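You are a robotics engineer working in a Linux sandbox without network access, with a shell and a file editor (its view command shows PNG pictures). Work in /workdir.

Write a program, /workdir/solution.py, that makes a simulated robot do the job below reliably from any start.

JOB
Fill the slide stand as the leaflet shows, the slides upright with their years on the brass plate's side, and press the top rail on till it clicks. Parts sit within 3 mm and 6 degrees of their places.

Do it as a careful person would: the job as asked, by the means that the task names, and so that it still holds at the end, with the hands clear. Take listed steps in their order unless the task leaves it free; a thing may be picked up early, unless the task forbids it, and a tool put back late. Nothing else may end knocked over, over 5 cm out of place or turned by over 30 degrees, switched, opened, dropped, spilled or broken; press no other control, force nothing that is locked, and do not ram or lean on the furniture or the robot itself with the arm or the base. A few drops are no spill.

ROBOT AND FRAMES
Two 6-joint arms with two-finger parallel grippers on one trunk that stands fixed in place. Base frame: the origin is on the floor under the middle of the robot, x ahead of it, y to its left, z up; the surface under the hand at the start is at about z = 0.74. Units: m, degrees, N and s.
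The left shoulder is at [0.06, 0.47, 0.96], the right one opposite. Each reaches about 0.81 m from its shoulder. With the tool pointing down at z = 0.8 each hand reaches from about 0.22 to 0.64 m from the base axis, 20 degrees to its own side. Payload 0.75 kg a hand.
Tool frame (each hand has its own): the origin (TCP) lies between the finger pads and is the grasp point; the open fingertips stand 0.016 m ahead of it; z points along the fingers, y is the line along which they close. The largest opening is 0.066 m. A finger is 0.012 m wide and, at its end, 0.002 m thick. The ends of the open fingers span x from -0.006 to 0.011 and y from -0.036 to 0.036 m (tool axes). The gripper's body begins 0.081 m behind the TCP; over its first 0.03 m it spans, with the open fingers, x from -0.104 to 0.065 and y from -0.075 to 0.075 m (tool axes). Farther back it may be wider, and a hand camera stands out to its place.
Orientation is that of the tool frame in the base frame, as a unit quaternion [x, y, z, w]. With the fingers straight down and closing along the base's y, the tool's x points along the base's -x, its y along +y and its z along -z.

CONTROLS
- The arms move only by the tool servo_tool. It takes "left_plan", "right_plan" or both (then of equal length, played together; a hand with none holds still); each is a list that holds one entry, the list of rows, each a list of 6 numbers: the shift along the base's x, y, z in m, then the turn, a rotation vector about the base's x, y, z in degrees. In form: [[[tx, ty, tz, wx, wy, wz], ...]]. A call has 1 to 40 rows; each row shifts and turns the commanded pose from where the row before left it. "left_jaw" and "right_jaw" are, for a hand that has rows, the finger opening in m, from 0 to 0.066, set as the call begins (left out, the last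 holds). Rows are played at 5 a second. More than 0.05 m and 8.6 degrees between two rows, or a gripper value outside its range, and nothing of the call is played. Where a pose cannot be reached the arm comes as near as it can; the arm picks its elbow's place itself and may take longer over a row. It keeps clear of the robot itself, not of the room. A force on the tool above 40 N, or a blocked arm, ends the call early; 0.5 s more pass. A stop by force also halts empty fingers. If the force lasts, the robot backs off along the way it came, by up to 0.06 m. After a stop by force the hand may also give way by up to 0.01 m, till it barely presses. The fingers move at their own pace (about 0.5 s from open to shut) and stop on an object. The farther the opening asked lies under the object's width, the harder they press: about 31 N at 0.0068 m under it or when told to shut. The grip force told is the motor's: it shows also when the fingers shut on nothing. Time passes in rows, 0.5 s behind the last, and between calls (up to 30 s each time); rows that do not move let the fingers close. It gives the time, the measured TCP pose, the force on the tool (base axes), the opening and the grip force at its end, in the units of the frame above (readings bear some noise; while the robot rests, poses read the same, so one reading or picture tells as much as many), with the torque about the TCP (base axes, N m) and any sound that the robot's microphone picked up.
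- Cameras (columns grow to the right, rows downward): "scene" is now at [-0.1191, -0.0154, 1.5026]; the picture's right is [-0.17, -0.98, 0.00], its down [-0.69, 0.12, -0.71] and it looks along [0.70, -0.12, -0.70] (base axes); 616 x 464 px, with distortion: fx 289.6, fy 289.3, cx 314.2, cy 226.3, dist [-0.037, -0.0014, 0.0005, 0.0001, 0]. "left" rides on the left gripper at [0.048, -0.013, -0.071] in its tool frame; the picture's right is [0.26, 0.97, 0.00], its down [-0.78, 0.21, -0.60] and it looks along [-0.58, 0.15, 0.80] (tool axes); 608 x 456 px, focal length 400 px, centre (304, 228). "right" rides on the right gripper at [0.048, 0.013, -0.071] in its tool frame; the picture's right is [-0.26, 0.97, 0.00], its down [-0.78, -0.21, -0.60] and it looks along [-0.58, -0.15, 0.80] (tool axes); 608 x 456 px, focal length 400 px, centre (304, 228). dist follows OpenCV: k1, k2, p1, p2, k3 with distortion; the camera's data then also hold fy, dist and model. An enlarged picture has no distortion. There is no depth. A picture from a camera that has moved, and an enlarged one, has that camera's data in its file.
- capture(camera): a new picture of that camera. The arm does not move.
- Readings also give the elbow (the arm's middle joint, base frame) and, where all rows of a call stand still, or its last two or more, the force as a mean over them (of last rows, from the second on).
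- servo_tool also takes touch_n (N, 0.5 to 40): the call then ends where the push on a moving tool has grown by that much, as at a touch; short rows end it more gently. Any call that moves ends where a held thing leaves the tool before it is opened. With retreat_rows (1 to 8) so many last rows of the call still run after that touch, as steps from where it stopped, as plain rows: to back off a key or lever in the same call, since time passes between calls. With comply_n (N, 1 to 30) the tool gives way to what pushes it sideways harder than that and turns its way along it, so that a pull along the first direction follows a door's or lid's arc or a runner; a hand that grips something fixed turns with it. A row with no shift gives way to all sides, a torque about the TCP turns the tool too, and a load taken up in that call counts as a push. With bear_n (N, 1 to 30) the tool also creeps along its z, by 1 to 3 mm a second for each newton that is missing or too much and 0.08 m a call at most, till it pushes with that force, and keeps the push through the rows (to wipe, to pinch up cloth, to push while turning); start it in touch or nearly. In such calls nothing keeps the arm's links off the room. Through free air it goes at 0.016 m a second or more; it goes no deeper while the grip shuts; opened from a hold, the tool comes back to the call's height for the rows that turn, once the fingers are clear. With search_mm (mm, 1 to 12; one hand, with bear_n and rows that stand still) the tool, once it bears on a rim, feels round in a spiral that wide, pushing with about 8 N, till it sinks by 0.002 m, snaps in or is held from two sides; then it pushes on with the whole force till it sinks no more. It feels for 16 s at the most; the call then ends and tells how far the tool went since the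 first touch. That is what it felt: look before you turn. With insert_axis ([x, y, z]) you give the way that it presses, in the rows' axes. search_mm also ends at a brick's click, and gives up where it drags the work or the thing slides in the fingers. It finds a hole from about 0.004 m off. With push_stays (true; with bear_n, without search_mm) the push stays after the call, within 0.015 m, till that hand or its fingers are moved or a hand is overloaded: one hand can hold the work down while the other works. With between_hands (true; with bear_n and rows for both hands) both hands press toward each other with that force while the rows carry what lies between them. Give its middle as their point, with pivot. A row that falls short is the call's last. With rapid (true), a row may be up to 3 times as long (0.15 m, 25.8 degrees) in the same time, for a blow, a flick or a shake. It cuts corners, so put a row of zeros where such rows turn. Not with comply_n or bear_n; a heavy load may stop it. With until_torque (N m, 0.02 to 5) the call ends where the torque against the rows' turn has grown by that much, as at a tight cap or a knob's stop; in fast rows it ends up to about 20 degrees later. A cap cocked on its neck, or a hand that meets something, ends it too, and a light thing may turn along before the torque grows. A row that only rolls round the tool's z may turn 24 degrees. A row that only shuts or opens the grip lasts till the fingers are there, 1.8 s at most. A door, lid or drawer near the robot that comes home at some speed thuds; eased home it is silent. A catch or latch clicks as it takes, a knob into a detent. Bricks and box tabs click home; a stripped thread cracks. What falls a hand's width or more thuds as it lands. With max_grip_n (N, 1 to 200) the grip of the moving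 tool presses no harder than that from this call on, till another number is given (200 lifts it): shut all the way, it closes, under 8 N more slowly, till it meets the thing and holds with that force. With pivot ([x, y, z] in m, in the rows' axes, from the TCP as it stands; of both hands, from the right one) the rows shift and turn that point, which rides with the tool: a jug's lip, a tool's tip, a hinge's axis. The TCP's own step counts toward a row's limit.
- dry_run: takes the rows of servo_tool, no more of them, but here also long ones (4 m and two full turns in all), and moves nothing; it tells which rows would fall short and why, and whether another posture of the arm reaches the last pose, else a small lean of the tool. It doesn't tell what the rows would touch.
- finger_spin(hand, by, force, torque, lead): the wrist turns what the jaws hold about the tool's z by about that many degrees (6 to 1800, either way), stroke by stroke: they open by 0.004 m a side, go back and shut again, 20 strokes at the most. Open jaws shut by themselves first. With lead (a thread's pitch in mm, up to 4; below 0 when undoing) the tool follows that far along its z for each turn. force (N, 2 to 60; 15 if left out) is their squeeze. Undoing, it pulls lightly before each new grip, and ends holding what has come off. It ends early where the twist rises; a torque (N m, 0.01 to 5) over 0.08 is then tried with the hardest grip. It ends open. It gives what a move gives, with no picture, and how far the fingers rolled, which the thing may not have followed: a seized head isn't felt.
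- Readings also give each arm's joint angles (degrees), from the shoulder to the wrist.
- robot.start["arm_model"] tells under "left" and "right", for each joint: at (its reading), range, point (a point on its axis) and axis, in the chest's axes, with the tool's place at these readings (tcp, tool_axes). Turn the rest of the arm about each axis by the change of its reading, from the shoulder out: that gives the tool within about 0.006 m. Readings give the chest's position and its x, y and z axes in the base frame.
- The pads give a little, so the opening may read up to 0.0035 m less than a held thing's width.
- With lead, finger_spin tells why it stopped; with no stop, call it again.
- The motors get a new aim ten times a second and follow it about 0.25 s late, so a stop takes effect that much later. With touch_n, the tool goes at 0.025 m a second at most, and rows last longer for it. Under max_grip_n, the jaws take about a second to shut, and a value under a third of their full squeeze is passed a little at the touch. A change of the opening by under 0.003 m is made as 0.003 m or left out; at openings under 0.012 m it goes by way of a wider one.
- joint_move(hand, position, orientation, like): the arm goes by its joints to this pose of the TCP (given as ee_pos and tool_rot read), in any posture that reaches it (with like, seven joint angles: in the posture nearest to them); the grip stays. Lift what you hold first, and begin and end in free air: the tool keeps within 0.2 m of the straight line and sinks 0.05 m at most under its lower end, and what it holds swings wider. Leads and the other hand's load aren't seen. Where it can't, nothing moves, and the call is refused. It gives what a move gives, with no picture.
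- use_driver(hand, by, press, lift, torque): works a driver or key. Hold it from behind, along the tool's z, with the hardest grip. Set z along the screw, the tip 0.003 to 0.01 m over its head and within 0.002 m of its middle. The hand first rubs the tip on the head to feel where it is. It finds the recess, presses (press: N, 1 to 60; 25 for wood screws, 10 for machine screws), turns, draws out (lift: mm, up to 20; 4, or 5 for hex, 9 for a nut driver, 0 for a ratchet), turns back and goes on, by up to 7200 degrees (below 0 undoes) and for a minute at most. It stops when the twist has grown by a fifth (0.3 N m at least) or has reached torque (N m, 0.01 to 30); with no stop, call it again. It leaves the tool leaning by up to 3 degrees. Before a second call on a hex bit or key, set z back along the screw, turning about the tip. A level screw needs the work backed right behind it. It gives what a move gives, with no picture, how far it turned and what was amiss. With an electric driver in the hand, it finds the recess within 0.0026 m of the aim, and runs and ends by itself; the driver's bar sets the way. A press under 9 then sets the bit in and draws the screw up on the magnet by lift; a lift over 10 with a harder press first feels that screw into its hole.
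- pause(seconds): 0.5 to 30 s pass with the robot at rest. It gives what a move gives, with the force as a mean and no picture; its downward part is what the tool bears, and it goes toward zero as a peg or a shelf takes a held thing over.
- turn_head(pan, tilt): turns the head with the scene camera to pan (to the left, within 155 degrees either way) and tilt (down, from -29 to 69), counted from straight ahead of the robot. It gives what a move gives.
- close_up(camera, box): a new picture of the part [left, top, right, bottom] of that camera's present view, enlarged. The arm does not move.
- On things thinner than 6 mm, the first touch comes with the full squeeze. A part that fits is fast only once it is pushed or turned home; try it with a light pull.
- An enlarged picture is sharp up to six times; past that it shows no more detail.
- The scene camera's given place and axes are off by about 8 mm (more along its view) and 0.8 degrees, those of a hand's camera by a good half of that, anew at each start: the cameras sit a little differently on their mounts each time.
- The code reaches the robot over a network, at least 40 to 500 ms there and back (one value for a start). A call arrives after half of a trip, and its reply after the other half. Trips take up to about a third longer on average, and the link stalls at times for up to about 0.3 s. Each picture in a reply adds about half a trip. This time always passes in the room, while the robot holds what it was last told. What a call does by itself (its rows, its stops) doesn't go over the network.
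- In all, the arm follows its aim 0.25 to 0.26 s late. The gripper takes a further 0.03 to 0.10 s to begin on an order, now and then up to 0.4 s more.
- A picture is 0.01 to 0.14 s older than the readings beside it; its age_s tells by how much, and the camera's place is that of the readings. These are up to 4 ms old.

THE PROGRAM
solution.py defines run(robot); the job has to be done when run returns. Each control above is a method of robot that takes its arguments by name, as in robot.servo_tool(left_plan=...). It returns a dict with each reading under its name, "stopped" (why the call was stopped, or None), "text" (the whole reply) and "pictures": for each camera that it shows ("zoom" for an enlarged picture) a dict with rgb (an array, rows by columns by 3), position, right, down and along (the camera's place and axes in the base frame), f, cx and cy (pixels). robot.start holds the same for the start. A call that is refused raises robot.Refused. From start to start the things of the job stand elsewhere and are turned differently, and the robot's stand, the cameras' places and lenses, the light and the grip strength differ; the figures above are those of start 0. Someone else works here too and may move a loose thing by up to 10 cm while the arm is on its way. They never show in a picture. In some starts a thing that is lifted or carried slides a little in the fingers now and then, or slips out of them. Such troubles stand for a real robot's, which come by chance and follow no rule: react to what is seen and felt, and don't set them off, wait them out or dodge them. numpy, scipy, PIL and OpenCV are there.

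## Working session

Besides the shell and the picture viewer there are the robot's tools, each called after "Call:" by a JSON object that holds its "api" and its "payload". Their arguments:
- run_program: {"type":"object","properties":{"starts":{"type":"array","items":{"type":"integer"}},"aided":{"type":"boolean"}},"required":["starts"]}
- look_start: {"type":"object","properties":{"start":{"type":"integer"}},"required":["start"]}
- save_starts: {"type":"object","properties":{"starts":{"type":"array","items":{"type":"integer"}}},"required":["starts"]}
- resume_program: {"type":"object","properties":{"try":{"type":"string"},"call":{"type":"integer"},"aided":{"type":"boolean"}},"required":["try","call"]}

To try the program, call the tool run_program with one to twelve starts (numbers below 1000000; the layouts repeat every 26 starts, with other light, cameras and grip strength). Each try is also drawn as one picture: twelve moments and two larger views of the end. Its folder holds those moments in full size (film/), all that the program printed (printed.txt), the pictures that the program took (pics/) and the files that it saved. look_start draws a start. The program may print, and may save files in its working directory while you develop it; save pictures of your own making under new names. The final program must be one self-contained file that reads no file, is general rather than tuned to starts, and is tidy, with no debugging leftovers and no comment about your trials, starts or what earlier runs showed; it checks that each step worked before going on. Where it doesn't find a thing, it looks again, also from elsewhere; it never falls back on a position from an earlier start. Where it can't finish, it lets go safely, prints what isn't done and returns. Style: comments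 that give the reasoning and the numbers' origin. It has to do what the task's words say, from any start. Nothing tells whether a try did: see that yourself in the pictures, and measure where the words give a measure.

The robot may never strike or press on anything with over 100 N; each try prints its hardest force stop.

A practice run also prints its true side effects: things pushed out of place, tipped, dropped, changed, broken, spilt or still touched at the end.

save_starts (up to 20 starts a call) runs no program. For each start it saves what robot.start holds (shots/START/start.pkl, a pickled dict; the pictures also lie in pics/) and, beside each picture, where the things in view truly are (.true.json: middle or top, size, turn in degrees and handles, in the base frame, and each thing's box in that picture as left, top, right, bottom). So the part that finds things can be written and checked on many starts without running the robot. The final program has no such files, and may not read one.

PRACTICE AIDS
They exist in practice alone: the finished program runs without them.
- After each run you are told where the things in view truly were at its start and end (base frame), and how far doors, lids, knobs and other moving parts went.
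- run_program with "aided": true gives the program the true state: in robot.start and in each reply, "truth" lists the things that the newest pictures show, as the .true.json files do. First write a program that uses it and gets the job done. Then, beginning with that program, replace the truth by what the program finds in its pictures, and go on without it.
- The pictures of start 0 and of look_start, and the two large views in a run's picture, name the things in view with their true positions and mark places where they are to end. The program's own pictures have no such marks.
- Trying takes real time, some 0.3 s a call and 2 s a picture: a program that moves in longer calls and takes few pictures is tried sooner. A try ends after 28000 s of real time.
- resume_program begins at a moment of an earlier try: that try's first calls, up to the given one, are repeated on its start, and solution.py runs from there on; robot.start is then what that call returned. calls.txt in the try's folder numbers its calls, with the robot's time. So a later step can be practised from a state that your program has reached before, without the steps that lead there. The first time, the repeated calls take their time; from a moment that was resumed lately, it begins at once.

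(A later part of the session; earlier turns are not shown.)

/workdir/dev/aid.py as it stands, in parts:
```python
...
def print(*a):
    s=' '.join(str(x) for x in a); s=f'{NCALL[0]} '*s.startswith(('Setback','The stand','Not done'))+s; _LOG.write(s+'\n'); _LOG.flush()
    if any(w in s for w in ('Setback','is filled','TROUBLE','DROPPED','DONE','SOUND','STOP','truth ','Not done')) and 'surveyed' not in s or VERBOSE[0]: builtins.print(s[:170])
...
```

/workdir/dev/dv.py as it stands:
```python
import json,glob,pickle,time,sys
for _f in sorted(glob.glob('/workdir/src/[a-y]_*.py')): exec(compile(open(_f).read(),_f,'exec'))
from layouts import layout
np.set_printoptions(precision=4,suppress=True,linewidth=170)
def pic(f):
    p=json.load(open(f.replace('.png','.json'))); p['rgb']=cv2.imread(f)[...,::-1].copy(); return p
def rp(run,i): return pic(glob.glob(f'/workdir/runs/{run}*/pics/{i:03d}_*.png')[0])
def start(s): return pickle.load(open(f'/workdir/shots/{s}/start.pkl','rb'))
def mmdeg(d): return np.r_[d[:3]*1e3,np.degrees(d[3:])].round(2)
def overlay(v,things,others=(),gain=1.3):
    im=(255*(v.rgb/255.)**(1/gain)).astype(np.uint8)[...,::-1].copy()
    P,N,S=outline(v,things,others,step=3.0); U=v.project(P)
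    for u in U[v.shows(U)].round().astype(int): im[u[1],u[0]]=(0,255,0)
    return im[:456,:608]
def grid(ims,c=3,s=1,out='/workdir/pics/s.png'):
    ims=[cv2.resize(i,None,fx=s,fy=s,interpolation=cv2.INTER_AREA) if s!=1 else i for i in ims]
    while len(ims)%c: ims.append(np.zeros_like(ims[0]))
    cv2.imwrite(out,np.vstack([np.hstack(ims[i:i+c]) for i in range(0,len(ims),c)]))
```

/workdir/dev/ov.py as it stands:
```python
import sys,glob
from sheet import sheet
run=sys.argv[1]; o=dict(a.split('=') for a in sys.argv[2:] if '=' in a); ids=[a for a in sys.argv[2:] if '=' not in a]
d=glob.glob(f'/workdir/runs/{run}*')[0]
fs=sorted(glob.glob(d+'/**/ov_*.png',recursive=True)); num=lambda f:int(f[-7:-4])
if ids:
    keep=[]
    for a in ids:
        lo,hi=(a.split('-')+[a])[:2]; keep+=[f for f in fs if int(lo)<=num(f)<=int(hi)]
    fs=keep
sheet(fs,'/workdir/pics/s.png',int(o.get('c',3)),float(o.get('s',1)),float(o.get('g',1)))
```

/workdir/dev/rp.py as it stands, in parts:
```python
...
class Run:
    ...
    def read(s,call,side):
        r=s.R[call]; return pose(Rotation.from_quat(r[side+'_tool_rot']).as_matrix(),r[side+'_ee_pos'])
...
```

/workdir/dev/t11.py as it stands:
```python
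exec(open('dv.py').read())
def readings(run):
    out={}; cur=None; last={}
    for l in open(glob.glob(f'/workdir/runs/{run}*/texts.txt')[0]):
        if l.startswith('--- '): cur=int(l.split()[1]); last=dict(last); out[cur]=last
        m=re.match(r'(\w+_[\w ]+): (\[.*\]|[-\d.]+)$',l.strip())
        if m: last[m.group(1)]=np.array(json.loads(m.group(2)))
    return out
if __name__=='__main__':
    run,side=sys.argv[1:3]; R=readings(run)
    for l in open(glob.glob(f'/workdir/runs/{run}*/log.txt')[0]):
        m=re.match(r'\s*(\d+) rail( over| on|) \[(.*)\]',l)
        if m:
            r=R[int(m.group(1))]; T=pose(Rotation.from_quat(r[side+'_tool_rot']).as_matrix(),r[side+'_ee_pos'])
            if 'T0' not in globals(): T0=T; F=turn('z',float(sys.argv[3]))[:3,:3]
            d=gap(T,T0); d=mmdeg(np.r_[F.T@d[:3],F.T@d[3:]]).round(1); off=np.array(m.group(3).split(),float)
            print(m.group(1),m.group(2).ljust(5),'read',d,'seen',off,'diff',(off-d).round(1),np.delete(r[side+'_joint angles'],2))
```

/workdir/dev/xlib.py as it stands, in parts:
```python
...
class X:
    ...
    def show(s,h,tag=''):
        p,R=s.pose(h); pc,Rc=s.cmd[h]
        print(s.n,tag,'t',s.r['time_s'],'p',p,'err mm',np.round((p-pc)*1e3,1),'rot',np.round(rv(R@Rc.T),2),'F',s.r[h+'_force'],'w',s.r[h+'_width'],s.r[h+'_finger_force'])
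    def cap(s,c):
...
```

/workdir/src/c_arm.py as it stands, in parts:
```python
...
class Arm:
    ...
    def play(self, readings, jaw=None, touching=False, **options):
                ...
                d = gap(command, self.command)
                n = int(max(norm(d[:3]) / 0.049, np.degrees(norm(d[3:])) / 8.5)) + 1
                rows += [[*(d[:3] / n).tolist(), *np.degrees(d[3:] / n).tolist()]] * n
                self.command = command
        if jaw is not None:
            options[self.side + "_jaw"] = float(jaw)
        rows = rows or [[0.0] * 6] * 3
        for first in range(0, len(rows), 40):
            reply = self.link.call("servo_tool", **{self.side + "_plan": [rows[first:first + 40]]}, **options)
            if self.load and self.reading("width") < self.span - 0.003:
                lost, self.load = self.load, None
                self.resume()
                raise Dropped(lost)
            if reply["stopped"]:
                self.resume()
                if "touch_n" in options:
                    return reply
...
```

Call:
{"api": "run_program", "payload": {"starts": [21,109,111,112,113,114,115,116], "aided": true}}

```text
start 21: the program ran to its end; ended at 596 s after 335 calls; force stops 0; side effects: none; picture: runs/022_start21/film.png
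truly, at the start (base frame, m): slide stand middle [0.401, -0.015, 0.806], turned -7.0 degrees; red framed slide middle [0.514, -0.287, 0.773], turned -125.0 degrees; yellow framed slide middle [0.546, 0.248, 0.773], turned -63.0 degrees; blue framed slide middle [0.466, 0.251, 0.773], turned -63.0 degrees; green framed slide middle [0.593, -0.296, 0.773], turned -125.0 degrees; white framed slide middle [0.557, -0.225, 0.773], turned -125.0 degrees; purple framed slide middle [0.5, 0.183, 0.773], turned -63.0 degrees; top rail middle [0.601, 0.012, 0.749], turned 106.0 degrees; slide holder middle [0.514, 0.232, 0.749], turned -63.0 degrees; slide holder middle [0.564, -0.276, 0.749], turned -125.0 degrees
truly, at the end (base frame, m): slide stand middle [0.405, -0.011, 0.806], turned -8.0 degrees; top rail middle [0.405, -0.011, 0.875], turned 172.0 degrees
   SOUND 102 heard: thud
   SOUND 139 heard: thud
   SOUND 314 heard: snap
335 The stand is filled and the rail has clicked on.
DONE calls 335 cpu 138

start 109: the program ran to its end; ended at 503 s after 264 calls; force stops 0; side effects: none; picture: runs/022_start109/film.png
truly, at the start (base frame, m): slide stand middle [0.549, -0.02, 0.806], turned 46.0 degrees; red framed slide middle [0.47, -0.307, 0.773], turned -104.0 degrees; yellow framed slide middle [0.614, 0.254, 0.773], turned -58.0 degrees; blue framed slide middle [0.534, 0.249, 0.773], turned -58.0 degrees; green framed slide middle [0.547, -0.287, 0.773], turned -104.0 degrees; white framed slide middle [0.489, -0.233, 0.773], turned -104.0 degrees; purple framed slide middle [0.574, 0.185, 0.773], turned -58.0 degrees; top rail middle [0.383, 0.199, 0.749], turned 103.0 degrees; slide holder middle [0.513, -0.279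, 0.749], turned -104.0 degrees; slide holder middle [0.584, 0.235, 0.749], turned -58.0 degrees
truly, at the end (base frame, m): slide stand middle [0.501, 0.029, 0.806], turned 35.0 degrees; red framed slide middle [0.452, -0.005, 0.787], turned 35.0 degrees; yellow framed slide middle [0.501, 0.029, 0.787], turned 35.0 degrees; blue framed slide middle [0.55, 0.063, 0.787], turned 35.0 degrees; green framed slide middle [0.453, -0.005, 0.837], turned 35.0 degrees; white framed slide middle [0.501, 0.028, 0.837], turned 35.0 degrees; purple framed slide middle [0.55, 0.063, 0.837], turned 35.0 degrees; top rail middle [0.501, 0.029, 0.875], turned -145.0 degrees; slide holder middle [0.514, -0.279, 0.749], turned -104.0 degrees
40 Setback: the stand is not where it was.
   SOUND 97 heard: thud
   SOUND 117 heard: thud
   SOUND 135 heard: thud
   SOUND 243 heard: snap
264 The stand is filled and the rail has clicked on.
DONE calls 264 cpu 81

start 111: the program ran to its end; ended at 579 s after 259 calls; force stops 0; side effects: none; picture: runs/022_start111/film.png
truly, at the start (base frame, m): slide stand middle [0.576, 0.053, 0.806], turned -107.0 degrees; red framed slide middle [0.456, -0.248, 0.773], turned -59.0 degrees; yellow framed slide middle [0.575, 0.318, 0.773], turned -112.0 degrees; blue framed slide middle [0.525, 0.38, 0.773], turned -112.0 degrees; green framed slide middle [0.497, -0.18, 0.773], turned -59.0 degrees; white framed slide middle [0.417, -0.183, 0.773], turned -59.0 degrees; purple framed slide middle [0.496, 0.309, 0.773], turned -112.0 degrees; top rail middle [0.391, 0.167, 0.749], turned 114.0 degrees; slide holder middle [0.467, -0.198, 0.749], turned -59.0 degrees; slide holder middle [0.543, 0.332, 0.749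], turned -112.0 degrees
truly, at the end (base frame, m): slide stand middle [0.586, 0.049, 0.806], turned -108.0 degrees; red framed slide middle [0.604, 0.105, 0.787], turned -108.0 degrees; yellow framed slide middle [0.586, 0.049, 0.787], turned -108.0 degrees; blue framed slide middle [0.567, -0.007, 0.787], turned -108.0 degrees; green framed slide middle [0.604, 0.105, 0.837], turned -108.0 degrees; white framed slide middle [0.586, 0.05, 0.837], turned -108.0 degrees; purple framed slide middle [0.568, -0.006, 0.837], turned -108.0 degrees; top rail middle [0.586, 0.049, 0.875], turned -108.0 degrees; slide holder middle [0.543, 0.332, 0.749], turned -112.0 degrees; slide holder middle [0.467, -0.197, 0.749], turned -60.0 degrees
   SOUND 104 heard: thud
   SOUND 223 heard: snap
259 The stand is filled and the rail has clicked on.
DONE calls 259 cpu 79

start 112: the program ran to its end; ended at 573 s after 266 calls; force stops 1, the hardest at 40 N; side effects: none; picture: runs/022_start112/film.png
truly, at the start (base frame, m): slide stand middle [0.575, 0.033, 0.806], turned 87.0 degrees; red framed slide middle [0.476, -0.296, 0.773], turned -112.0 degrees; yellow framed slide middle [0.569, 0.28, 0.773], turned -84.0 degrees; blue framed slide middle [0.496, 0.311, 0.773], turned -84.0 degrees; green framed slide middle [0.555, -0.287, 0.773], turned -112.0 degrees; white framed slide middle [0.505, -0.226, 0.773], turned -112.0 degrees; purple framed slide middle [0.503, 0.235, 0.773], turned -84.0 degrees; top rail middle [0.363, -0.028, 0.749], turned -51.0 degrees; slide holder middle [0.534, 0.277, 0.749], turned -84.0 degrees; slide holder middle [0.523, -0.274, 0.749], turned -112.0 degrees
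truly, at the end (base frame, m): slide stand middle [0.579, 0.028, 0.806], turned 89.0 degrees; red framed slide middle [0.579, -0.031, 0.787], turned 89.0 degrees; yellow framed slide middle [0.579, 0.028, 0.787], turned 89.0 degrees; blue framed slide middle [0.58, 0.087, 0.787], turned 89.0 degrees; green framed slide middle [0.579, -0.031, 0.837], turned 89.0 degrees; white framed slide middle [0.579, 0.029, 0.837], turned 89.0 degrees; purple framed slide middle [0.58, 0.088, 0.837], turned 89.0 degrees; top rail middle [0.579, 0.028, 0.875], turned 89.0 degrees; slide holder middle [0.533, 0.277, 0.749], turned -84.0 degrees; slide holder middle [0.524, -0.274, 0.749], turned -112.0 degrees
   STOP 42 stopped in row 5 (left hand): the force on the tool passed its limit at 40 N (the readings are from after the stop); the commanded pose is now the measured one
42 Setback: the left arm was stopped: stopped in row 5 (left hand): the force on the tool passed its limit at 40 N (the readings are from after the stop); the commanded p
   SOUND 121 heard: thud
   SOUND 230 heard: snap
266 The stand is filled and the rail has clicked on.
DONE calls 266 cpu 87

start 113: the program ran to its end; ended at 576 s after 289 calls; force stops 0; side effects: none; picture: runs/022_start113/film.png
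truly, at the start (base frame, m): slide stand middle [0.565, -0.099, 0.806], turned 85.0 degrees; red framed slide middle [0.395, -0.276, 0.773], turned -90.0 degrees; yellow framed slide middle [0.562, 0.174, 0.773], turned -88.0 degrees; blue framed slide middle [0.491, 0.209, 0.773], turned -88.0 degrees; green framed slide middle [0.465, -0.238, 0.773], turned -90.0 degrees; white framed slide middle [0.394, -0.2, 0.773], turned -90.0 degrees; purple framed slide middle [0.494, 0.133, 0.773], turned -88.0 degrees; top rail middle [0.398, 0.108, 0.749], turned 90.0 degrees; slide holder middle [0.43, -0.238, 0.749], turned -90.0 degrees; slide holder middle [0.528, 0.172, 0.749], turned -88.0 degrees
truly, at the end (base frame, m): slide stand middle [0.577, -0.082, 0.806], turned 99.0 degrees; red framed slide middle [0.586, -0.141, 0.787], turned 99.0 degrees; yellow framed slide middle [0.577, -0.082, 0.787], turned 99.0 degrees; blue framed slide middle [0.568, -0.025, 0.787], turned 99.0 degrees; green framed slide middle [0.587, -0.141, 0.837], turned 99.0 degrees; white framed slide middle [0.577, -0.082, 0.837], turned 99.0 degrees; purple framed slide middle [0.568, -0.025, 0.837], turned 99.0 degrees; top rail middle [0.577, -0.082, 0.875], turned -81.0 degrees; slide holder middle [0.43, -0.238, 0.749], turned -90.0 degrees
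   SOUND 88 heard: thud
   SOUND 111 heard: thud
   SOUND 130 heard: thud
   SOUND 238 heard: snap
289 The stand is filled and the rail has clicked on.
DONE calls 289 cpu 84

start 114: the program ran to its end; ended at 619 s after 312 calls; force stops 0; side effects: none; picture: runs/022_start114/film.png
truly, at the start (base frame, m): slide stand middle [0.381, -0.19, 0.806], turned 83.0 degrees; red framed slide middle [0.484, -0.312, 0.773], turned -90.0 degrees; yellow framed slide middle [0.557, 0.28, 0.773], turned -53.0 degrees; blue framed slide middle [0.478, 0.268, 0.773], turned -53.0 degrees; green framed slide middle [0.554, -0.274, 0.773], turned -90.0 degrees; white framed slide middle [0.484, -0.236, 0.773], turned -90.0 degrees; purple framed slide middle [0.524, 0.208, 0.773], turned -53.0 degrees; top rail middle [0.63, -0.221, 0.749], turned -75.0 degrees; slide holder middle [0.519, -0.274, 0.749], turned -90.0 degrees; slide holder middle [0.529, 0.259, 0.749], turned -53.0 degrees
truly, at the end (base frame, m): slide stand middle [0.377, -0.276, 0.806], turned 80.0 degrees; red framed slide middle [0.367, -0.334, 0.787], turned 80.0 degrees; yellow framed slide middle [0.377, -0.277, 0.787], turned 80.0 degrees; blue framed slide middle [0.387, -0.218, 0.787], turned 80.0 degrees; green framed slide middle [0.367, -0.334, 0.837], turned 80.0 degrees; white framed slide middle [0.377, -0.276, 0.837], turned 80.0 degrees; purple framed slide middle [0.387, -0.219, 0.837], turned 80.0 degrees; top rail middle [0.377, -0.276, 0.875], turned -100.0 degrees; slide holder middle [0.519, -0.274, 0.749], turned -90.0 degrees; slide holder middle [0.53, 0.259, 0.749], turned -53.0 degrees
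28 Setback: the stand is not where it was.
   SOUND 114 heard: thud
   SOUND 134 heard: thud
   SOUND 290 heard: snap
312 The stand is filled and the rail has clicked on.
DONE calls 312 cpu 124

start 115: the program ran to its end; ended at 595 s after 311 calls; force stops 0; side effects: none; picture: runs/022_start115/film.png
truly, at the start (base frame, m): slide stand middle [0.523, 0.033, 0.806], turned -89.0 degrees; red framed slide middle [0.488, -0.258, 0.773], turned -61.0 degrees; yellow framed slide middle [0.589, 0.282, 0.773], turned -116.0 degrees; blue framed slide middle [0.542, 0.346, 0.773], turned -116.0 degrees; green framed slide middle [0.531, -0.191, 0.773], turned -61.0 degrees; white framed slide middle [0.451, -0.191, 0.773], turned -61.0 degrees; purple framed slide middle [0.509, 0.278, 0.773], turned -116.0 degrees; top rail middle [0.349, 0.089, 0.749], turned 13.0 degrees; slide holder middle [0.557, 0.297, 0.749], turned -116.0 degrees; slide holder middle [0.5, -0.207, 0.749], turned -61.0 degrees
truly, at the end (base frame, m): slide stand middle [0.527, 0.036, 0.806], turned -87.0 degrees; red framed slide middle [0.523, 0.095, 0.787], turned -87.0 degrees; yellow framed slide middle [0.527, 0.037, 0.787], turned -86.0 degrees; blue framed slide middle [0.53, -0.024, 0.787], turned -87.0 degrees; green framed slide middle [0.524, 0.095, 0.837], turned -87.0 degrees; white framed slide middle [0.527, 0.036, 0.837], turned -87.0 degrees; purple framed slide middle [0.53, -0.023, 0.837], turned -87.0 degrees; top rail middle [0.527, 0.036, 0.875], turned 93.0 degrees; slide holder middle [0.556, 0.297, 0.749], turned -116.0 degrees
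   SOUND 275 heard: snap
311 The stand is filled and the rail has clicked on.
DONE calls 311 cpu 108

start 116: the program ran to its end; ended at 883 s after 415 calls; force stops 0; side effects: none; picture: runs/022_start116/film.png
truly, at the start (base frame, m): slide stand middle [0.379, 0.036, 0.806], turned 85.0 degrees; red framed slide middle [0.584, -0.279, 0.773], turned -71.0 degrees; yellow framed slide middle [0.597, 0.213, 0.773], turned -120.0 degrees; blue framed slide middle [0.556, 0.281, 0.773], turned -120.0 degrees; green framed slide middle [0.638, -0.22, 0.773], turned -71.0 degrees; white framed slide middle [0.56, -0.207, 0.773], turned -71.0 degrees; purple framed slide middle [0.518, 0.215, 0.773], turned -120.0 degrees; top rail middle [0.553, -0.025, 0.749], turned 76.0 degrees; slide holder middle [0.567, 0.23, 0.749], turned -120.0 degrees
truly, at the end (base frame, m): slide stand middle [0.362, 0.026, 0.806], turned 81.0 degrees; red framed slide middle [0.352, -0.033, 0.787], turned 81.0 degrees; yellow framed slide middle [0.362, 0.026, 0.787], turned 81.0 degrees; blue framed slide middle [0.372, 0.085, 0.787], turned 81.0 degrees; green framed slide middle [0.352, -0.033, 0.837], turned 81.0 degrees; white framed slide middle [0.362, 0.026, 0.837], turned 81.0 degrees; purple framed slide middle [0.371, 0.084, 0.837], turned 81.0 degrees; top rail middle [0.362, 0.026, 0.875], turned 81.0 degrees
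   SOUND 59 heard: thud
   SOUND 97 heard: thud
189 Setback: the grip on the rail failed.
   STOP 210 stopped in row 1 (right hand): the held thing left the tool; the commanded pose is now the measured one
210 Setback: the rail slipped out of the fingers.
223 Setback: the rail is not where it was.
316 Setback: the rail does not go over the posts.
   SOUND 365 heard: snap
415 The stand is filled and the rail has clicked on.
DONE calls 415 cpu 244
```

```bash
cd /workdir; echo 112; grep -B8 "^42 Setback" runs/022_start112/log.txt | cut -c1-170; for s in 21 114 115 113; do echo $s; grep -E "^ *[0-9]+ (rail|cap|press 1[69])" runs/022_start$s/log.txt | cut -c1-120; done
```

```text
112
 33 ov7 survey holder 0.81/159 [ 8.3 -5.6  6.9 -0.1  0.5  9.5]
 34 ov8 survey holder 0.90/200 [ 2.9  8.2  7.2 -0.2 -0.4 -0.6]
 35 ov9 survey rail 0.98/107 [-3.1 -0.3  6.7  0.   0.   1.6]
 35 surveyed stand [0.583 0.03 ] 87 holder [0.543 0.275] -84 holder [ 0.528 -0.278] -113 rail [ 0.326 -0.117] 146 | truth stand [0.575 0.033] 87 rail [ 0.321 -0.114] -34
 35 shove stand left x 0.03 z-axis [-0.   -0.5  -0.87] y-axis [ 1. -0.  0.] 12/12 [0.5829 0.0296] 87 -> [0.4179 0.0696] 7
 37 ov10 locate stand 0.97/192 [-6.1  8.8  3.5 -4.  -3.9 -4.9]
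 39 ov11 locate stand 0.99/251 [-1.6  1.5 -1.1  0.5 -0.2 -0.5]
   STOP 42 stopped in row 5 (left hand): the force on the tool passed its limit at 40 N (the readings are from after the stop); the commanded pose is now the measured one
42 Setback: the left arm was stopped: stopped in row 5 (left hand): the force on the tool passed its limit at 40 N (the readings are from after the stop); the commanded p
21
280 cap left (array([ 0.003, -0.   ,  0.02 ]), array([-0.5 ,  0.  , -0.87]))
297 rail [ 3.   5.7 23.1 -0.3  1.1 -0.6]
303 rail over [-1.  -0.8 13.5  0.1  0.4  0.3]
308 rail on [-0.3  0.3  1.3  0.1  0.  -0.1]
313 press 16 [-0.1  0.3 -1.2 -0.1  0.3  0.3] [0.3, -3.5, 23.8]
314 press 19 [-0.1  0.4 -2.4  0.   0.5  0.2] [2.1, -4.7, 25.5]
114
255 cap right (array([0.02 , 0.   , 0.019]), array([-0.17,  0.  , -0.98]))
275 rail [-2.4 -1.4 35.8 -0.5  0.3 -0.4]
280 rail over [ 0.4  0.1 11.9  0.1 -0.2  0.2]
285 rail on [-0.4  0.1  0.6 -0.5  0.1 -0.1]
290 press 16 [-0.2 -0.3 -1.2  0.1 -0.2 -0.1] [-0.1, -0.5, 21.5]
115
234 cap left (array([0.003, 0.   , 0.02 ]), array([ 0.,  0., -1.]))
255 rail [ 7.5 -3.8 39.6  0.7  0.2  0.1]
263 rail over [ 0.2 -0.4 10.9  0.1 -0.4 -0.3]
269 rail on [-0.3  0.   1.  -0.1 -0.1  0. ]
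274 press 16 [-0.1  0.1 -0.8 -0.2  0.1 -0. ] [-4.0, 8.0, 18.1]
275 press 19 [ 0.3  0.  -1.6 -0.2  0.1  0.1] [1.9, -0.4, 21.4]
113
192 cap left (array([-0.023,  0.   ,  0.017]), array([ 0.5 , -0.  , -0.87]))
213 rail [ 1.3 -9.2 32.8 -0.2  2.6 -3.5]
220 rail over [-0.   4.2  9.6  0.1  1.4  3. ]
226 rail over [-0.6  0.7 11.1 -0.1 -0.2  0.1]
231 rail on [ 0.  -0.6  2.5 -0.8  0.2  0. ]
236 press 16 [ 0.2  0.3 -2.4  0.3  0.2  0.2] [-2.7, 13.3, 16.8]
237 press 19 [ 0.1  0.3 -2.5  0.3  0.2  0.3] [0.1, 1.7, 21.4]
```

```bash
cd /workdir; awk '$1>=178 && $1<=366' runs/022_start116/log.txt | grep -v "survey \|locate stand" | cut -c1-200
```

```text
179 surveyed stand [0.307 0.012] 98 holder [0.569 0.242] -119 holder [ 0.611 -0.222] -71 rail [ 0.542 -0.015] 77 | truth stand [0.302 0.003] 97 rail [ 0.537 -0.026] 76
179 cap right (array([-0.003,  0.   ,  0.02 ]), array([ 0.5 ,  0.  , -0.87]))
181 ov88 locate rail 1.00/61 [ 1.4  0.3 -2.  -0.1 -0.2 -0.1]
183 ov89 locate rail 0.99/77 [ 0.3 -0.2 -1.3 -0.   0.  -0.1]
187 felt 19.416
189 Setback: the grip on the rail failed.
197 surveyed stand [0.307 0.012] 98 holder [0.569 0.242] -119 holder [ 0.611 -0.222] -71 rail [ 0.542 -0.015] 77 | truth stand [0.302 0.003] 97 rail [ 0.537 -0.026] 76
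197 cap right (array([-0.003,  0.   ,  0.02 ]), array([ 0.5 ,  0.  , -0.87]))
199 ov94 locate rail 1.00/60 [ 1.  -0.8 -0.9 -0.  -0.4  0.2]
202 ov95 locate rail 0.97/77 [ 0.4 -0.3 -1.  -0.  -0.3  0.1]
206 felt 0.087
210 Setback: the rail slipped out of the fingers.
218 surveyed stand [0.307 0.012] 98 holder [0.569 0.242] -119 holder [ 0.611 -0.222] -71 rail [ 0.54  -0.017] -106 | truth stand [0.302 0.003] 97 rail [ 0.535 -0.027] 73
218 cap right (array([ 0.003, -0.   ,  0.02 ]), array([-0.5 ,  0.  , -0.87]))
220 ov100 locate rail 1.00/62 [ 0.1  0.1  1.3  0.  -0.1  0.2]
223 ov101 locate rail 0.37/52 [ -0.4 -10.9  11.1  -0.    3.6   1.8]
223 Setback: the rail is not where it was.
231 surveyed stand [0.307 0.012] 98 holder [0.569 0.242] -119 holder [ 0.611 -0.222] -71 rail [0.466 0.028] -105 | truth stand [0.302 0.003] 97 rail [0.462 0.017] 75
231 cap left (array([-0.001,  0.   ,  0.02 ]), array([ 0.34,  0.  , -0.94]))
233 ov106 locate rail 0.90/52 [ 5.7  4.3 -9.7  0.1 -1.6 -0.4]
235 ov107 locate rail 1.00/51 [-1.3 -3.3  9.7  0.   2.6  0.6]
242 felt 1.714
251 ov110 rail rail 0.56/115 [-5.3 -2.2 -8.2 -1.9  0.3 -1.8]
251 ov111 rail rail 0.56/115 [-5.3 -2.2 -8.2 -1.9  0.3 -1.8]
251 rail [-0.8  1.6 36.1 -0.9 -0.  -2.1]
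257 ov114 rail rail 0.67/79 [ 1.8 -0.1  1.   0.1 -1.1  0.7]
257 ov115 rail rail 0.67/79 [ 1.8 -0.1  1.   0.1 -1.1  0.7]
257 rail over [ 1.5  0.  10.6  0.5 -1.1  0.6]
262 ov118 rail rail 0.66/83 [ 0.5 -0.4  0.3  0.3  2.3  0.2]
262 ov119 rail rail 0.66/83 [ 0.5 -0.4  0.3  0.3  2.3  0.2]
262 rail on [ 2.1 -0.5  2.9  0.8  1.6 -0.1]
269 ov122 rail rail 0.69/83 [-1.9  0.4 -0.5 -0.3 -0.4 -0.8]
269 ov123 rail rail 0.69/83 [-1.9  0.4 -0.5 -0.3 -0.4 -0.8]
269 rail over [-1.1  0.8 13.  -0.1 -0.6 -0.9]
275 ov126 rail rail 0.70/80 [-1.6  0.6 -0.3 -0.2 -0.3 -0.5]
275 ov127 rail rail 0.70/80 [-1.6  0.6 -0.3 -0.2 -0.3 -0.5]
275 rail over [-1.7  1.4 10.5 -0.1 -0.4 -0.4]
280 ov130 rail rail 0.65/81 [-1.9  0.4 -0.3  0.1 -0.9 -0.8]
280 ov131 rail rail 0.65/81 [-1.9  0.4 -0.3  0.1 -0.9 -0.8]
280 rail on [-1.1  2.4  5.1  0.8 -1.6 -0.9]
287 ov134 rail rail 0.65/80 [-0.4  0.4  0.6  0.4  0.  -0.4]
287 ov135 rail rail 0.65/80 [-0.4  0.4  0.6  0.4  0.  -0.4]
287 rail over [ 0.2  1.6  9.3  0.5  0.1 -0.5]
292 ov138 rail rail 0.66/76 [ 1.8 -0.2  0.1  0.1 -0.   0.7]
292 ov139 rail rail 0.66/76 [ 1.8 -0.2  0.1  0.1 -0.   0.7]
292 rail on [ 3.8  1.   5.5  0.6 -0.8  0.7]
299 ov142 rail rail 0.66/80 [-2.   0.5  0.   0.2 -0.2 -0.6]
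299 ov143 rail rail 0.66/80 [-2.   0.5  0.   0.2 -0.2 -0.6]
299 rail over [-1.4  1.5 10.7  0.4 -0.3 -0.6]
304 ov146 rail rail 0.67/82 [ 0.4 -0.1  0.4  0.   1.1 -0. ]
304 ov147 rail rail 0.67/82 [ 0.4 -0.1  0.4  0.   1.1 -0. ]
304 rail on [ 1.9 -0.7  4.8  0.6  0.3 -0.6]
311 ov150 rail rail 0.63/79 [-0.6  0.  -0.3  0.2  0.2 -0.1]
311 ov151 rail rail 0.63/79 [-0.6  0.  -0.3  0.2  0.2 -0.1]
311 rail over [-0.9  1.  11.   0.2  0.1  0.1]
316 ov154 rail rail 0.67/82 [ 0.1  0.1  0.1 -0.2  0.1 -0.1]
316 ov155 rail rail 0.67/82 [ 0.1  0.1  0.1 -0.2  0.1 -0.1]
316 rail on [ 1.5  0.1  5.2  0.1 -0.6 -0.4]
316 Setback: the rail does not go over the posts.
322 surveyed stand [0.307 0.012] 98 holder [0.569 0.242] -119 holder [ 0.611 -0.222] -71 | truth stand [0.302 0.003] 97 rail [0.272 0.425] 179
328 ov161 rail rail 0.71/100 [ 8.1 -2.7 -0.5 -0.3  1.3  3.9]
328 ov162 rail rail 0.71/100 [ 8.1 -2.7 -0.5 -0.3  1.3  3.9]
328 rail [ 7.3 -5.2 30.3 -1.   1.2  3.9]
335 ov165 rail rail 0.73/81 [-1.9  0.8 -1.2 -0.3 -0.5 -1.2]
335 ov166 rail rail 0.73/81 [-1.9  0.8 -1.2 -0.3 -0.5 -1.2]
335 rail over [-2.6  0.9 10.4 -0.4 -0.7 -1.4]
341 ov169 rail rail 0.70/80 [-1.8  0.8 -0.2 -0.1 -0.4 -0.5]
341 ov170 rail rail 0.70/80 [-1.8  0.8 -0.2 -0.1 -0.4 -0.5]
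341 rail over [-2.   1.1 10.8 -0.1 -0.3 -0.5]
346 ov173 rail rail 0.67/83 [ 1.3 -0.2 -0.1  0.3  1.8  0.3]
346 ov174 rail rail 0.67/83 [ 1.3 -0.2 -0.1  0.3  1.8  0.3]
346 rail on [ 2.4 -0.2  2.8  0.9  1.4 -0.4]
353 ov177 rail rail 0.71/84 [ 0.7 -1.   0.5 -0.7  0.2  0.3]
353 ov178 rail rail 0.71/84 [ 0.7 -1.   0.5 -0.7  0.2  0.3]
353 rail over [ 1.2 -1.1 13.3 -0.7 -0.   0.3]
358 ov181 rail rail 0.70/81 [-1.1  0.4 -0.5  0.2  0.6 -0.5]
358 ov182 rail rail 0.70/81 [-1.1  0.4 -0.5  0.2  0.6 -0.5]
358 rail on [-1.8  0.4  1.1  0.2  0.2 -0.7]
359 press 4 [-0.1 -0.2 -0.6 -0.   0.   0.2] [0.0, 1.5, 8.4]
360 press 7 [-0.3  0.  -1.3 -0.1 -0.2  0.4] [1.3, 0.0, 13.4]
361 press 10 [-0.3  0.  -1.3 -0.1 -0.2  0.4] [4.3, -4.9, 15.4]
362 press 13 [-0.3  0.1 -1.4 -0.  -0.1  0.4] [-2.9, 2.5, 15.3]
363 press 16 [-0.3  0.2 -1.5  0.1 -0.   0.3] [-3.4, 7.5, 17.9]
364 press 19 [-0.3  0.3 -1.5  0.1 -0.   0.3] [-6.3, 9.8, 20.9]
365 press 22 [-0.1  0.3 -2.5  0.3  0.1  0.3] [-1.9, 2.9, 26.7]
```

View /workdir/runs/022_start21/film.png

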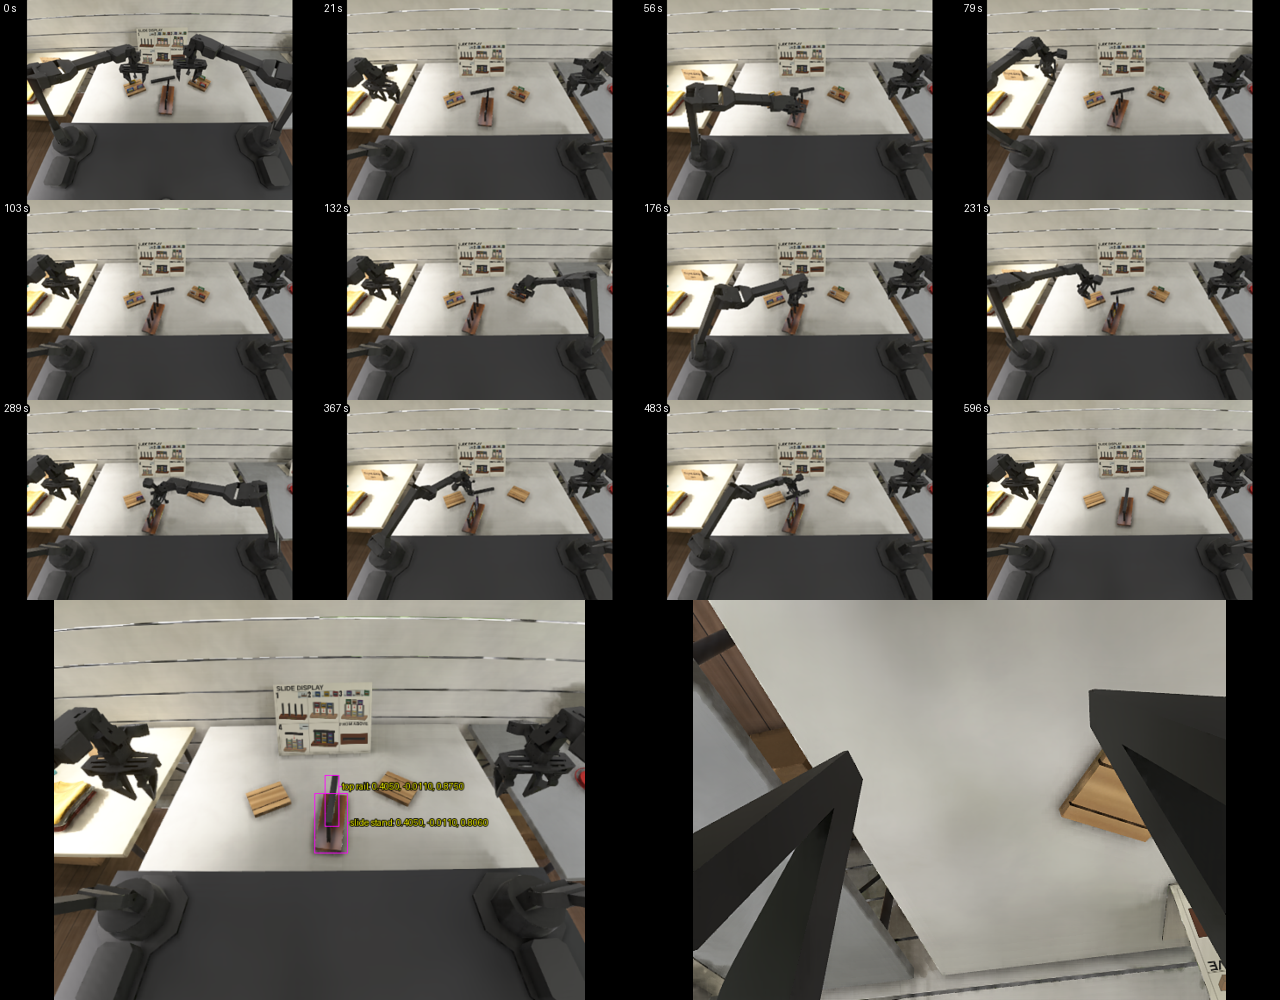

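```bash
cd /workdir/dev; cat > rd.py <<'EOF'
exec(open('rp.py').read())
name,side,a,b=sys.argv[1:5]; R=readings(name); calls={int(l.split()[1]):l.strip()[4:110] for l in open(f'/workdir/runs/{name}/texts.txt') if l.startswith('--- ')}
for c in range(int(a),int(b)+1):
    r=R[c]; print(calls[c].replace('servo_tool','').ljust(50),r[side+'_ee_pos'],r[side+'_force'],r[side+'_width'],r[side+'_finger_force'])
EOF
python3 rd.py 022_start116 right 182 190;  python3 rd.py 022_start116 right 202 210; python3 rd.py 022_start112 left 39 43; python3 ov.py 022_start116 89 95 118 119 130 131 c=3 s=0.7
```

```text
182  {'right_plan': 5}                             [ 0.5373 -0.0347  0.7935] [-16.5 -12.6   3.7] 0.0655 0.0
183 capture {'camera': 'right'}                    [ 0.5373 -0.0347  0.7935] [-16.5 -12.6   3.7] 0.0655 0.0
184  {'right_plan': 3, 'right_jaw': 0.066}         [ 0.5357 -0.0259  0.7824] [-10.4  -7.7   3.8] 0.0655 0.1
185  {'right_plan': 2, 'right_jaw': 0.066}         [ 0.5386 -0.0239  0.7835] [-10.   -7.1   5. ] 0.0655 0.1
186  {'right_plan': 3}                             [ 0.5389 -0.0239  0.7815] [-10.2  -8.3   4.7] 0.0655 0.0
187  {'right_plan': 3}                             [ 0.5392 -0.0233  0.7797] [-5.4 -3.4  4.2] 0.0655 0.1
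188  {'right_plan': 3}                             [ 0.5363 -0.0257  0.7797] [20.3 15.6 -8. ] 0.0655 0.0
189  {'right_plan': 3, 'right_jaw': 0.0}           [ 0.5358 -0.0261  0.7807] [18.8 13.9 -7.1] 0.0 23.8
190  {'right_plan': 3, 'right_jaw': 0.045}         [ 0.5357 -0.0262  0.7816] [2.9 1.  0.4] 0.045 0.1
202 capture {'camera': 'right'}                    [ 0.5359 -0.034   0.7912] [-17.  -12.9   2.9] 0.0659 0.0
203  {'right_plan': 3, 'right_jaw': 0.066}         [ 0.5375 -0.0243  0.7832] [-16.8 -13.2   4. ] 0.0659 0.1
204  {'right_plan': 3}                             [ 0.5396 -0.0223  0.7799] [-12.3 -10.6   3.5] 0.0659 0.1
205  {'right_plan': 3}                             [ 0.54   -0.0219  0.7777] [-6.7 -5.8  4.1] 0.0659 0.0
206  {'right_plan': 3}                             [ 0.5411 -0.021   0.7757] [ 1.1 -0.1  4.1] 0.0659 0.1
207  {'right_plan': 3}                             [ 0.5357 -0.0249  0.776 ] [20.9 15.4 -9.3] 0.0659 0.2
208  {'right_plan': 3, 'right_jaw': 0.0}           [ 0.5351 -0.0259  0.776 ] [ 4.4  3.7 -0.5] 0.0194 32.8
209  {'right_plan': 4}                             [ 0.5353 -0.0261  0.7905] [ 2.8  1.9 -8.1] 0.0205 1.1
210  {'right_plan': 15}                            [ 0.5353 -0.0257  0.7929] [-11.9  -8.4  -0.2] 0.0 25.5
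39 capture {'camera': 'left'}                      [0.5641 0.0547 0.898 ] [ 2.6 -4.   5. ] 0.0661 0.1
40  {'left_plan': 4, 'left_jaw': 0.042}            [0.5708 0.0526 0.8638] [-16.7  17.    2. ] 0.042 0.0
41  {'left_plan': 3, 'left_jaw': 0.0}              [0.5718 0.0517 0.8649] [-20.8  21.5   0.5] 0.0136 33.2
42  {'left_plan': 25}                              [0.5657 0.0536 0.8647] [-18.5  19.7   0.7] 0.0136 32.6
43  {'left_plan': 3, 'left_jaw': 0.045}            [0.5668 0.0528 0.8669] [-15.7  16.2   0.2] 0.0444 0.0
```

View /workdir/pics/s.png

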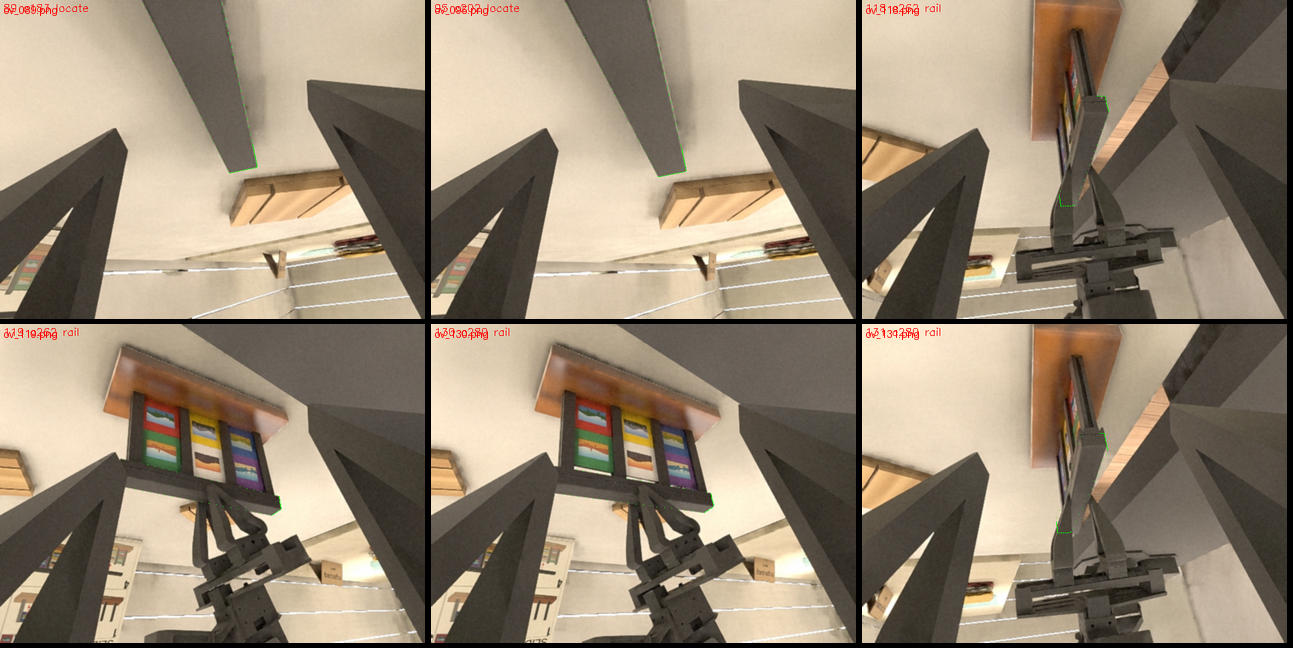

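```bash
cd /workdir/dev; cat > t25.py <<'EOF'
exec(open('rp.py').read())
for d in sorted(glob.glob('/workdir/runs/02[2]_start*')):
    name=os.path.basename(d); R=readings(name); calls={int(l.split()[1]):l.strip() for l in open(d+'/texts.txt') if l.startswith('--- ')}
    for l in open(d+'/log.txt'):
        if ' felt ' in l:
            c=int(l.split()[0]); side='left' if 'left' in calls[c] else 'right'; a=c
            while 'jaw' not in calls[a]: a-=1
            z=np.array([R[k][side+'_ee_pos'][2] for k in range(a,c+1)]); F=np.array([R[k][side+'_force'][2] for k in range(a,c+1)])
            print(name[9:],c,l.split()[2][:5],'dz',(-1e3*np.diff(z)).round(1),'Fz',F.round(0),'z',z[-1])
EOF
python3 t25.py
```

```text
109 24 2.283 dz [2.2 4.5 4.6 5.7 2.5 4.4 1.8 0.1] Fz [ 4.  4.  5.  5.  4.  4.  6. 11. 20.] z 0.7583
109 214 1.502 dz [3.3 3.9 4.1 4.6 3.8 3.5 0.1] Fz [ 3.  5.  5.  6.  5.  6.  9. 19.] z 0.7586
111 24 2.692 dz [2.6 3.2 4.4 6.1 5.8 2.9 0.1 0.2] Fz [ 3.  5.  5.  5.  3.  4.  6. 14. 19.] z 0.7565
111 195 2.637 dz [3.3 1.2 4.8 4.9 4.6 4.5 0.2] Fz [ 4.  4.  4.  5.  3.  4.  6. 16.] z 0.7563
112 23 9.428 dz [3.6 2.4 4.3 3.8 4.4 0.1] Fz [ 3.  4.  4.  4.  4.  5. 10.] z 0.758
112 204 3.006 dz [ 3.9  2.8  3.9  4.2  3.9  1.9 -0. ] Fz [ 4.  4.  5.  5.  5.  6.  8. 13.] z 0.7586
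113 23 4.682 dz [4.  5.1 3.9 2.9 5.4 1.6 0.2] Fz [ 4.  4.  5.  4.  4.  4.  8. 16.] z 0.7553
113 204 2.676 dz [ 2.7  5.8  3.8  3.2  4.4  2.  -0. ] Fz [ 4.  4.  4.  5.  5.  4.  7. 14.] z 0.7553
114 207 -0.60 dz [4.5 1.9 8.2 1.2 4.8 4.1 2.9 0.1] Fz [ 2.  4.  3.  3.  4.  4.  4.  6. 12.] z 0.7605
114 243 5.606 dz [3.5 2.9 4.9 4.3 3.6 0.2] Fz [ 3.  4.  5.  4.  4.  4. 10.] z 0.7648
114 266 3.908 dz [2.  4.1 4.8 5.9 1.9 0.8] Fz [ 3.  4.  4.  4.  4.  4. 10.] z 0.7555
115 23 4.965 dz [2.7 3.  5.1 5.5 5.6 0.1 0.2] Fz [ 4.  3.  4.  5.  3.  5. 11. 17.] z 0.755
115 246 3.089 dz [4.  4.4 3.9 3.5 4.2 1.9 0.1] Fz [ 5.  5.  4.  5.  5.  5. 13. 27.] z 0.7554
116 167 17.44 dz [3.9 3.1 0.6] Fz [3. 5. 5. 4.] z 0.775
116 187 19.41 dz [2.  1.8] Fz [5. 5. 4.] z 0.7797
116 206 0.087 dz [3.3 2.2 2. ] Fz [4. 4. 4. 4.] z 0.7757
116 242 1.714 dz [3.7 2.2 4.8 6.3 1.8 0.4] Fz [-8.  4.  4.  4.  4.  5.  7.] z 0.7582
21 219 3.885 dz [ 4.3  5.3  2.2  4.1  6.4  1.8  0.1 -2.4] Fz [ 2.  4.  4.  4.  3.  5.  6. 11. -4.] z 0.7587
21 256 1.34 dz [ 3.3  4.4  6.   3.2  3.1  4.8 -0.   0.3] Fz [ 3.  4.  3.  4.  4.  4.  8. 10. 14.] z 0.7582
21 288 18.80 dz [1.3 2.7] Fz [4. 5. 5.] z 0.7734
```

```bash
cd /workdir/dev; python3 t11.py 022_start116 left 98; python3 rd.py 022_start116 left 280 293 | grep left_plan; python3 t11.py 022_start113 left 0 | cut -c1-150;  python3 t11.py 022_start115 left 0 | cut -c1-150
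```

```text
251       read [0. 0. 0. 0. 0. 0.] seen [-0.8  1.6 36.1 -0.9 -0.  -2.1] diff [-0.8  1.6 36.1 -0.9 -0.  -2.1] [ 60.4  24.4  83.9   9.1  51.9 -29.1]
257  over read [ -0.7   2.1 -26.6  -1.3   0.    2.1] seen [ 1.5  0.  10.6  0.5 -1.1  0.6] diff [ 2.2 -2.1 37.2  1.8 -1.1 -1.5] [ 61.5  25.8  87.    6.6  46.5 -25.4]
262  on   read [ -1.1   2.3 -34.6  -1.3  -0.3   1.2] seen [ 2.1 -0.5  2.9  0.8  1.6 -0.1] diff [ 3.2 -2.8 37.5  2.1  1.9 -1.3] [ 61.5  26.6  87.2   6.9  45.8 -26.7]
269  over read [  1.3   1.  -24.1  -0.6   1.4   1.2] seen [-1.1  0.8 13.  -0.1 -0.6 -0.9] diff [-2.4 -0.2 37.1  0.5 -2.  -2.1] [ 60.8  24.9  88.4   9.   45.2 -28.5]
275  over read [ -0.1   1.2 -26.3  -0.9   0.9   2.2] seen [-1.7  1.4 10.5 -0.1 -0.4 -0.4] diff [-1.6  0.2 36.8  0.8 -1.3 -2.6] [ 61.2  25.5  87.8   7.7  45.4 -26.3]
280  on   read [ -2.5   1.1 -31.3  -1.6   1.3   2.5] seen [-1.1  2.4  5.1  0.8 -1.6 -0.9] diff [ 1.4  1.3 36.4  2.4 -2.9 -3.4] [ 61.5  25.9  88.2   7.   43.8 -25.5]
287  over read [ -5.    1.9 -27.8  -1.1  -0.5   3.3] seen [ 0.2  1.6  9.3  0.5  0.1 -0.5] diff [ 5.2 -0.3 37.1  1.6  0.6 -3.8] [ 61.9  26.8  85.5   5.8  47.3 -23.4]
292  on   read [ -6.4   2.2 -31.6  -1.    0.4   3.8] seen [ 3.8  1.   5.5  0.6 -0.8  0.7] diff [10.2 -1.2 37.1  1.6 -1.2 -3.1] [ 61.9  26.9  86.4   6.3  45.5 -23.2]
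299  over read [ -3.4   2.1 -26.5  -0.8  -0.3   3.1] seen [-1.4  1.5 10.7  0.4 -0.3 -0.6] diff [ 2.  -0.6 37.2  1.2  0.  -3.7] [ 61.7  26.5  85.8   6.4  47.4 -23.9]
304  on   read [ -6.2   4.3 -32.7  -0.9   0.2   3.2] seen [ 1.9 -0.7  4.8  0.6  0.3 -0.6] diff [ 8.1 -5.  37.5  1.5  0.1 -3.8] [ 62.   26.9  86.4   6.5  45.6 -23.9]
311  over read [ -3.6   2.2 -26.1  -0.2   0.6   3.9] seen [-0.9  1.  11.   0.2  0.1  0.1] diff [ 2.7 -1.2 37.1  0.4 -0.5 -3.8] [ 61.5  26.1  86.7   7.3  46.1 -23.8]
316  on   read [ -5.6   3.3 -32.   -0.3   1.4   3.5] seen [ 1.5  0.1  5.2  0.1 -0.6 -0.4] diff [ 7.1 -3.2 37.2  0.4 -2.  -3.9] [ 61.6  26.5  87.4   8.   44.3 -24.7]
328       read [-3.4  5.4 -6.3  0.5  0.9  4. ] seen [ 7.3 -5.2 30.3 -1.   1.2  3.9] diff [ 10.7 -10.6  36.6  -1.5   0.3  -0.1] [ 61.6  24.4  85.4   7.9  49.  -23.5]
335  over read [  5.2   0.3 -25.3  -0.4   2.3  -0.1] seen [-2.6  0.9 10.4 -0.4 -0.7 -1.4] diff [-7.8  0.6 35.7  0.  -3.  -1.3] [ 60.   24.3  89.9  11.1  44.  -31.8]
341  over read [  2.3   1.1 -24.7  -0.8   1.5   1.4] seen [-2.   1.1 10.8 -0.1 -0.3 -0.5] diff [-4.3  0.  35.5  0.7 -1.8 -1.9] [ 60.8  24.8  88.8   8.8  44.8 -28.1]
346  on   read [ -0.8   2.5 -32.6  -1.5   1.6   1.2] seen [ 2.4 -0.2  2.8  0.9  1.4 -0.4] diff [ 3.2 -2.7 35.4  2.4 -0.2 -1.6] [ 61.3  25.6  89.1   8.1  43.2 -27.8]
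353  over read [  2.1   2.  -22.6  -0.6   3.2   1.5] seen [ 1.2 -1.1 13.3 -0.7 -0.   0.3] diff [-0.9 -3.1 35.9 -0.1 -3.2 -1.2] [ 60.6  23.8  90.4  10.4  42.6 -29.4]
358  on   read [  4.    1.2 -34.3  -1.2   3.6   1.1] seen [-1.8  0.4  1.1  0.2  0.2 -0.7] diff [-5.8 -0.8 35.4  1.4 -3.4 -1.8] [ 60.5  24.4  92.   10.6  40.1 -30.6]
281  {'left_plan': 2}                              [ 0.2963 -0.0094  0.8992] [-6.4 13.5 -1.3] 0.0202 32.8
282  {'left_plan': 2}                              [ 0.2965 -0.012   0.9041] [ 0.9 -0.1 -5.1] 0.0202 32.8
283  {'left_plan': 2}                              [ 0.2986 -0.0094  0.8998] [  8.5 -16.1  -2.7] 0.0202 33.1
284  {'left_plan': 2}                              [ 0.2993 -0.0094  0.8997] [-2.1  4.1 -4.1] 0.0202 33.2
288  {'left_plan': 4}                              [ 0.2994 -0.0114  0.8966] [ 3.1 -5.3 13.7] 0.0202 32.9
289  {'left_plan': 2}                              [ 0.2994 -0.0114  0.8967] [ 5.  -8.2  3.8] 0.0202 33.0
293  {'left_plan': 2}                              [ 0.2988 -0.0062  0.8983] [ 1.4 -3.1 -7.1] 0.0202 32.7
213       read [0. 0. 0. 0. 0. 0.] seen [ 1.3 -9.2 32.8 -0.2  2.6 -3.5] diff [ 1.3 -9.2 32.8 -0.2  2.6 -3.5] [  71.4   51.7   40.5  -30.2   76.7 -109.
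220  over read [ -1.9   7.2 -20.9  -0.   -2.6   3.5] seen [-0.   4.2  9.6  0.1  1.4  3. ] diff [ 1.9 -3.  30.5  0.1  4.  -0.5] [  72.3   51.1   46.7  
226  over read [ -3.4   4.8 -20.   -0.2  -4.    0.4] seen [-0.6  0.7 11.1 -0.1 -0.2  0.1] diff [ 2.8 -4.1 31.1  0.1  3.8 -0.3] [  72.7   49.8   49.5  
231  on   read [ -3.1   3.5 -28.8  -0.5  -3.7   0.4] seen [ 0.  -0.6  2.5 -0.8  0.2  0. ] diff [ 3.1 -4.1 31.3 -0.3  3.9 -0.4] [  72.6   50.2   50.3  
255       read [0. 0. 0. 0. 0. 0.] seen [ 7.5 -3.8 39.6  0.7  0.2  0.1] diff [ 7.5 -3.8 39.6  0.7  0.2  0.1] [56.9 34.9 64.9 -3.1 81.6 57.7]
263  over read [ -8.    3.8 -27.6  -0.9  -0.6  -0.7] seen [ 0.2 -0.4 10.9  0.1 -0.4 -0.3] diff [ 8.2 -4.2 38.5  1.   0.2  0.4] [57.4 33.9 72.  -3.1 74
269  on   read [ -8.2   4.7 -38.   -1.4  -0.3  -0.4] seen [-0.3  0.   1.  -0.1 -0.1  0. ] diff [ 7.9 -4.7 39.   1.3  0.2  0.4] [57.2 34.1 73.6 -2.7 72
```

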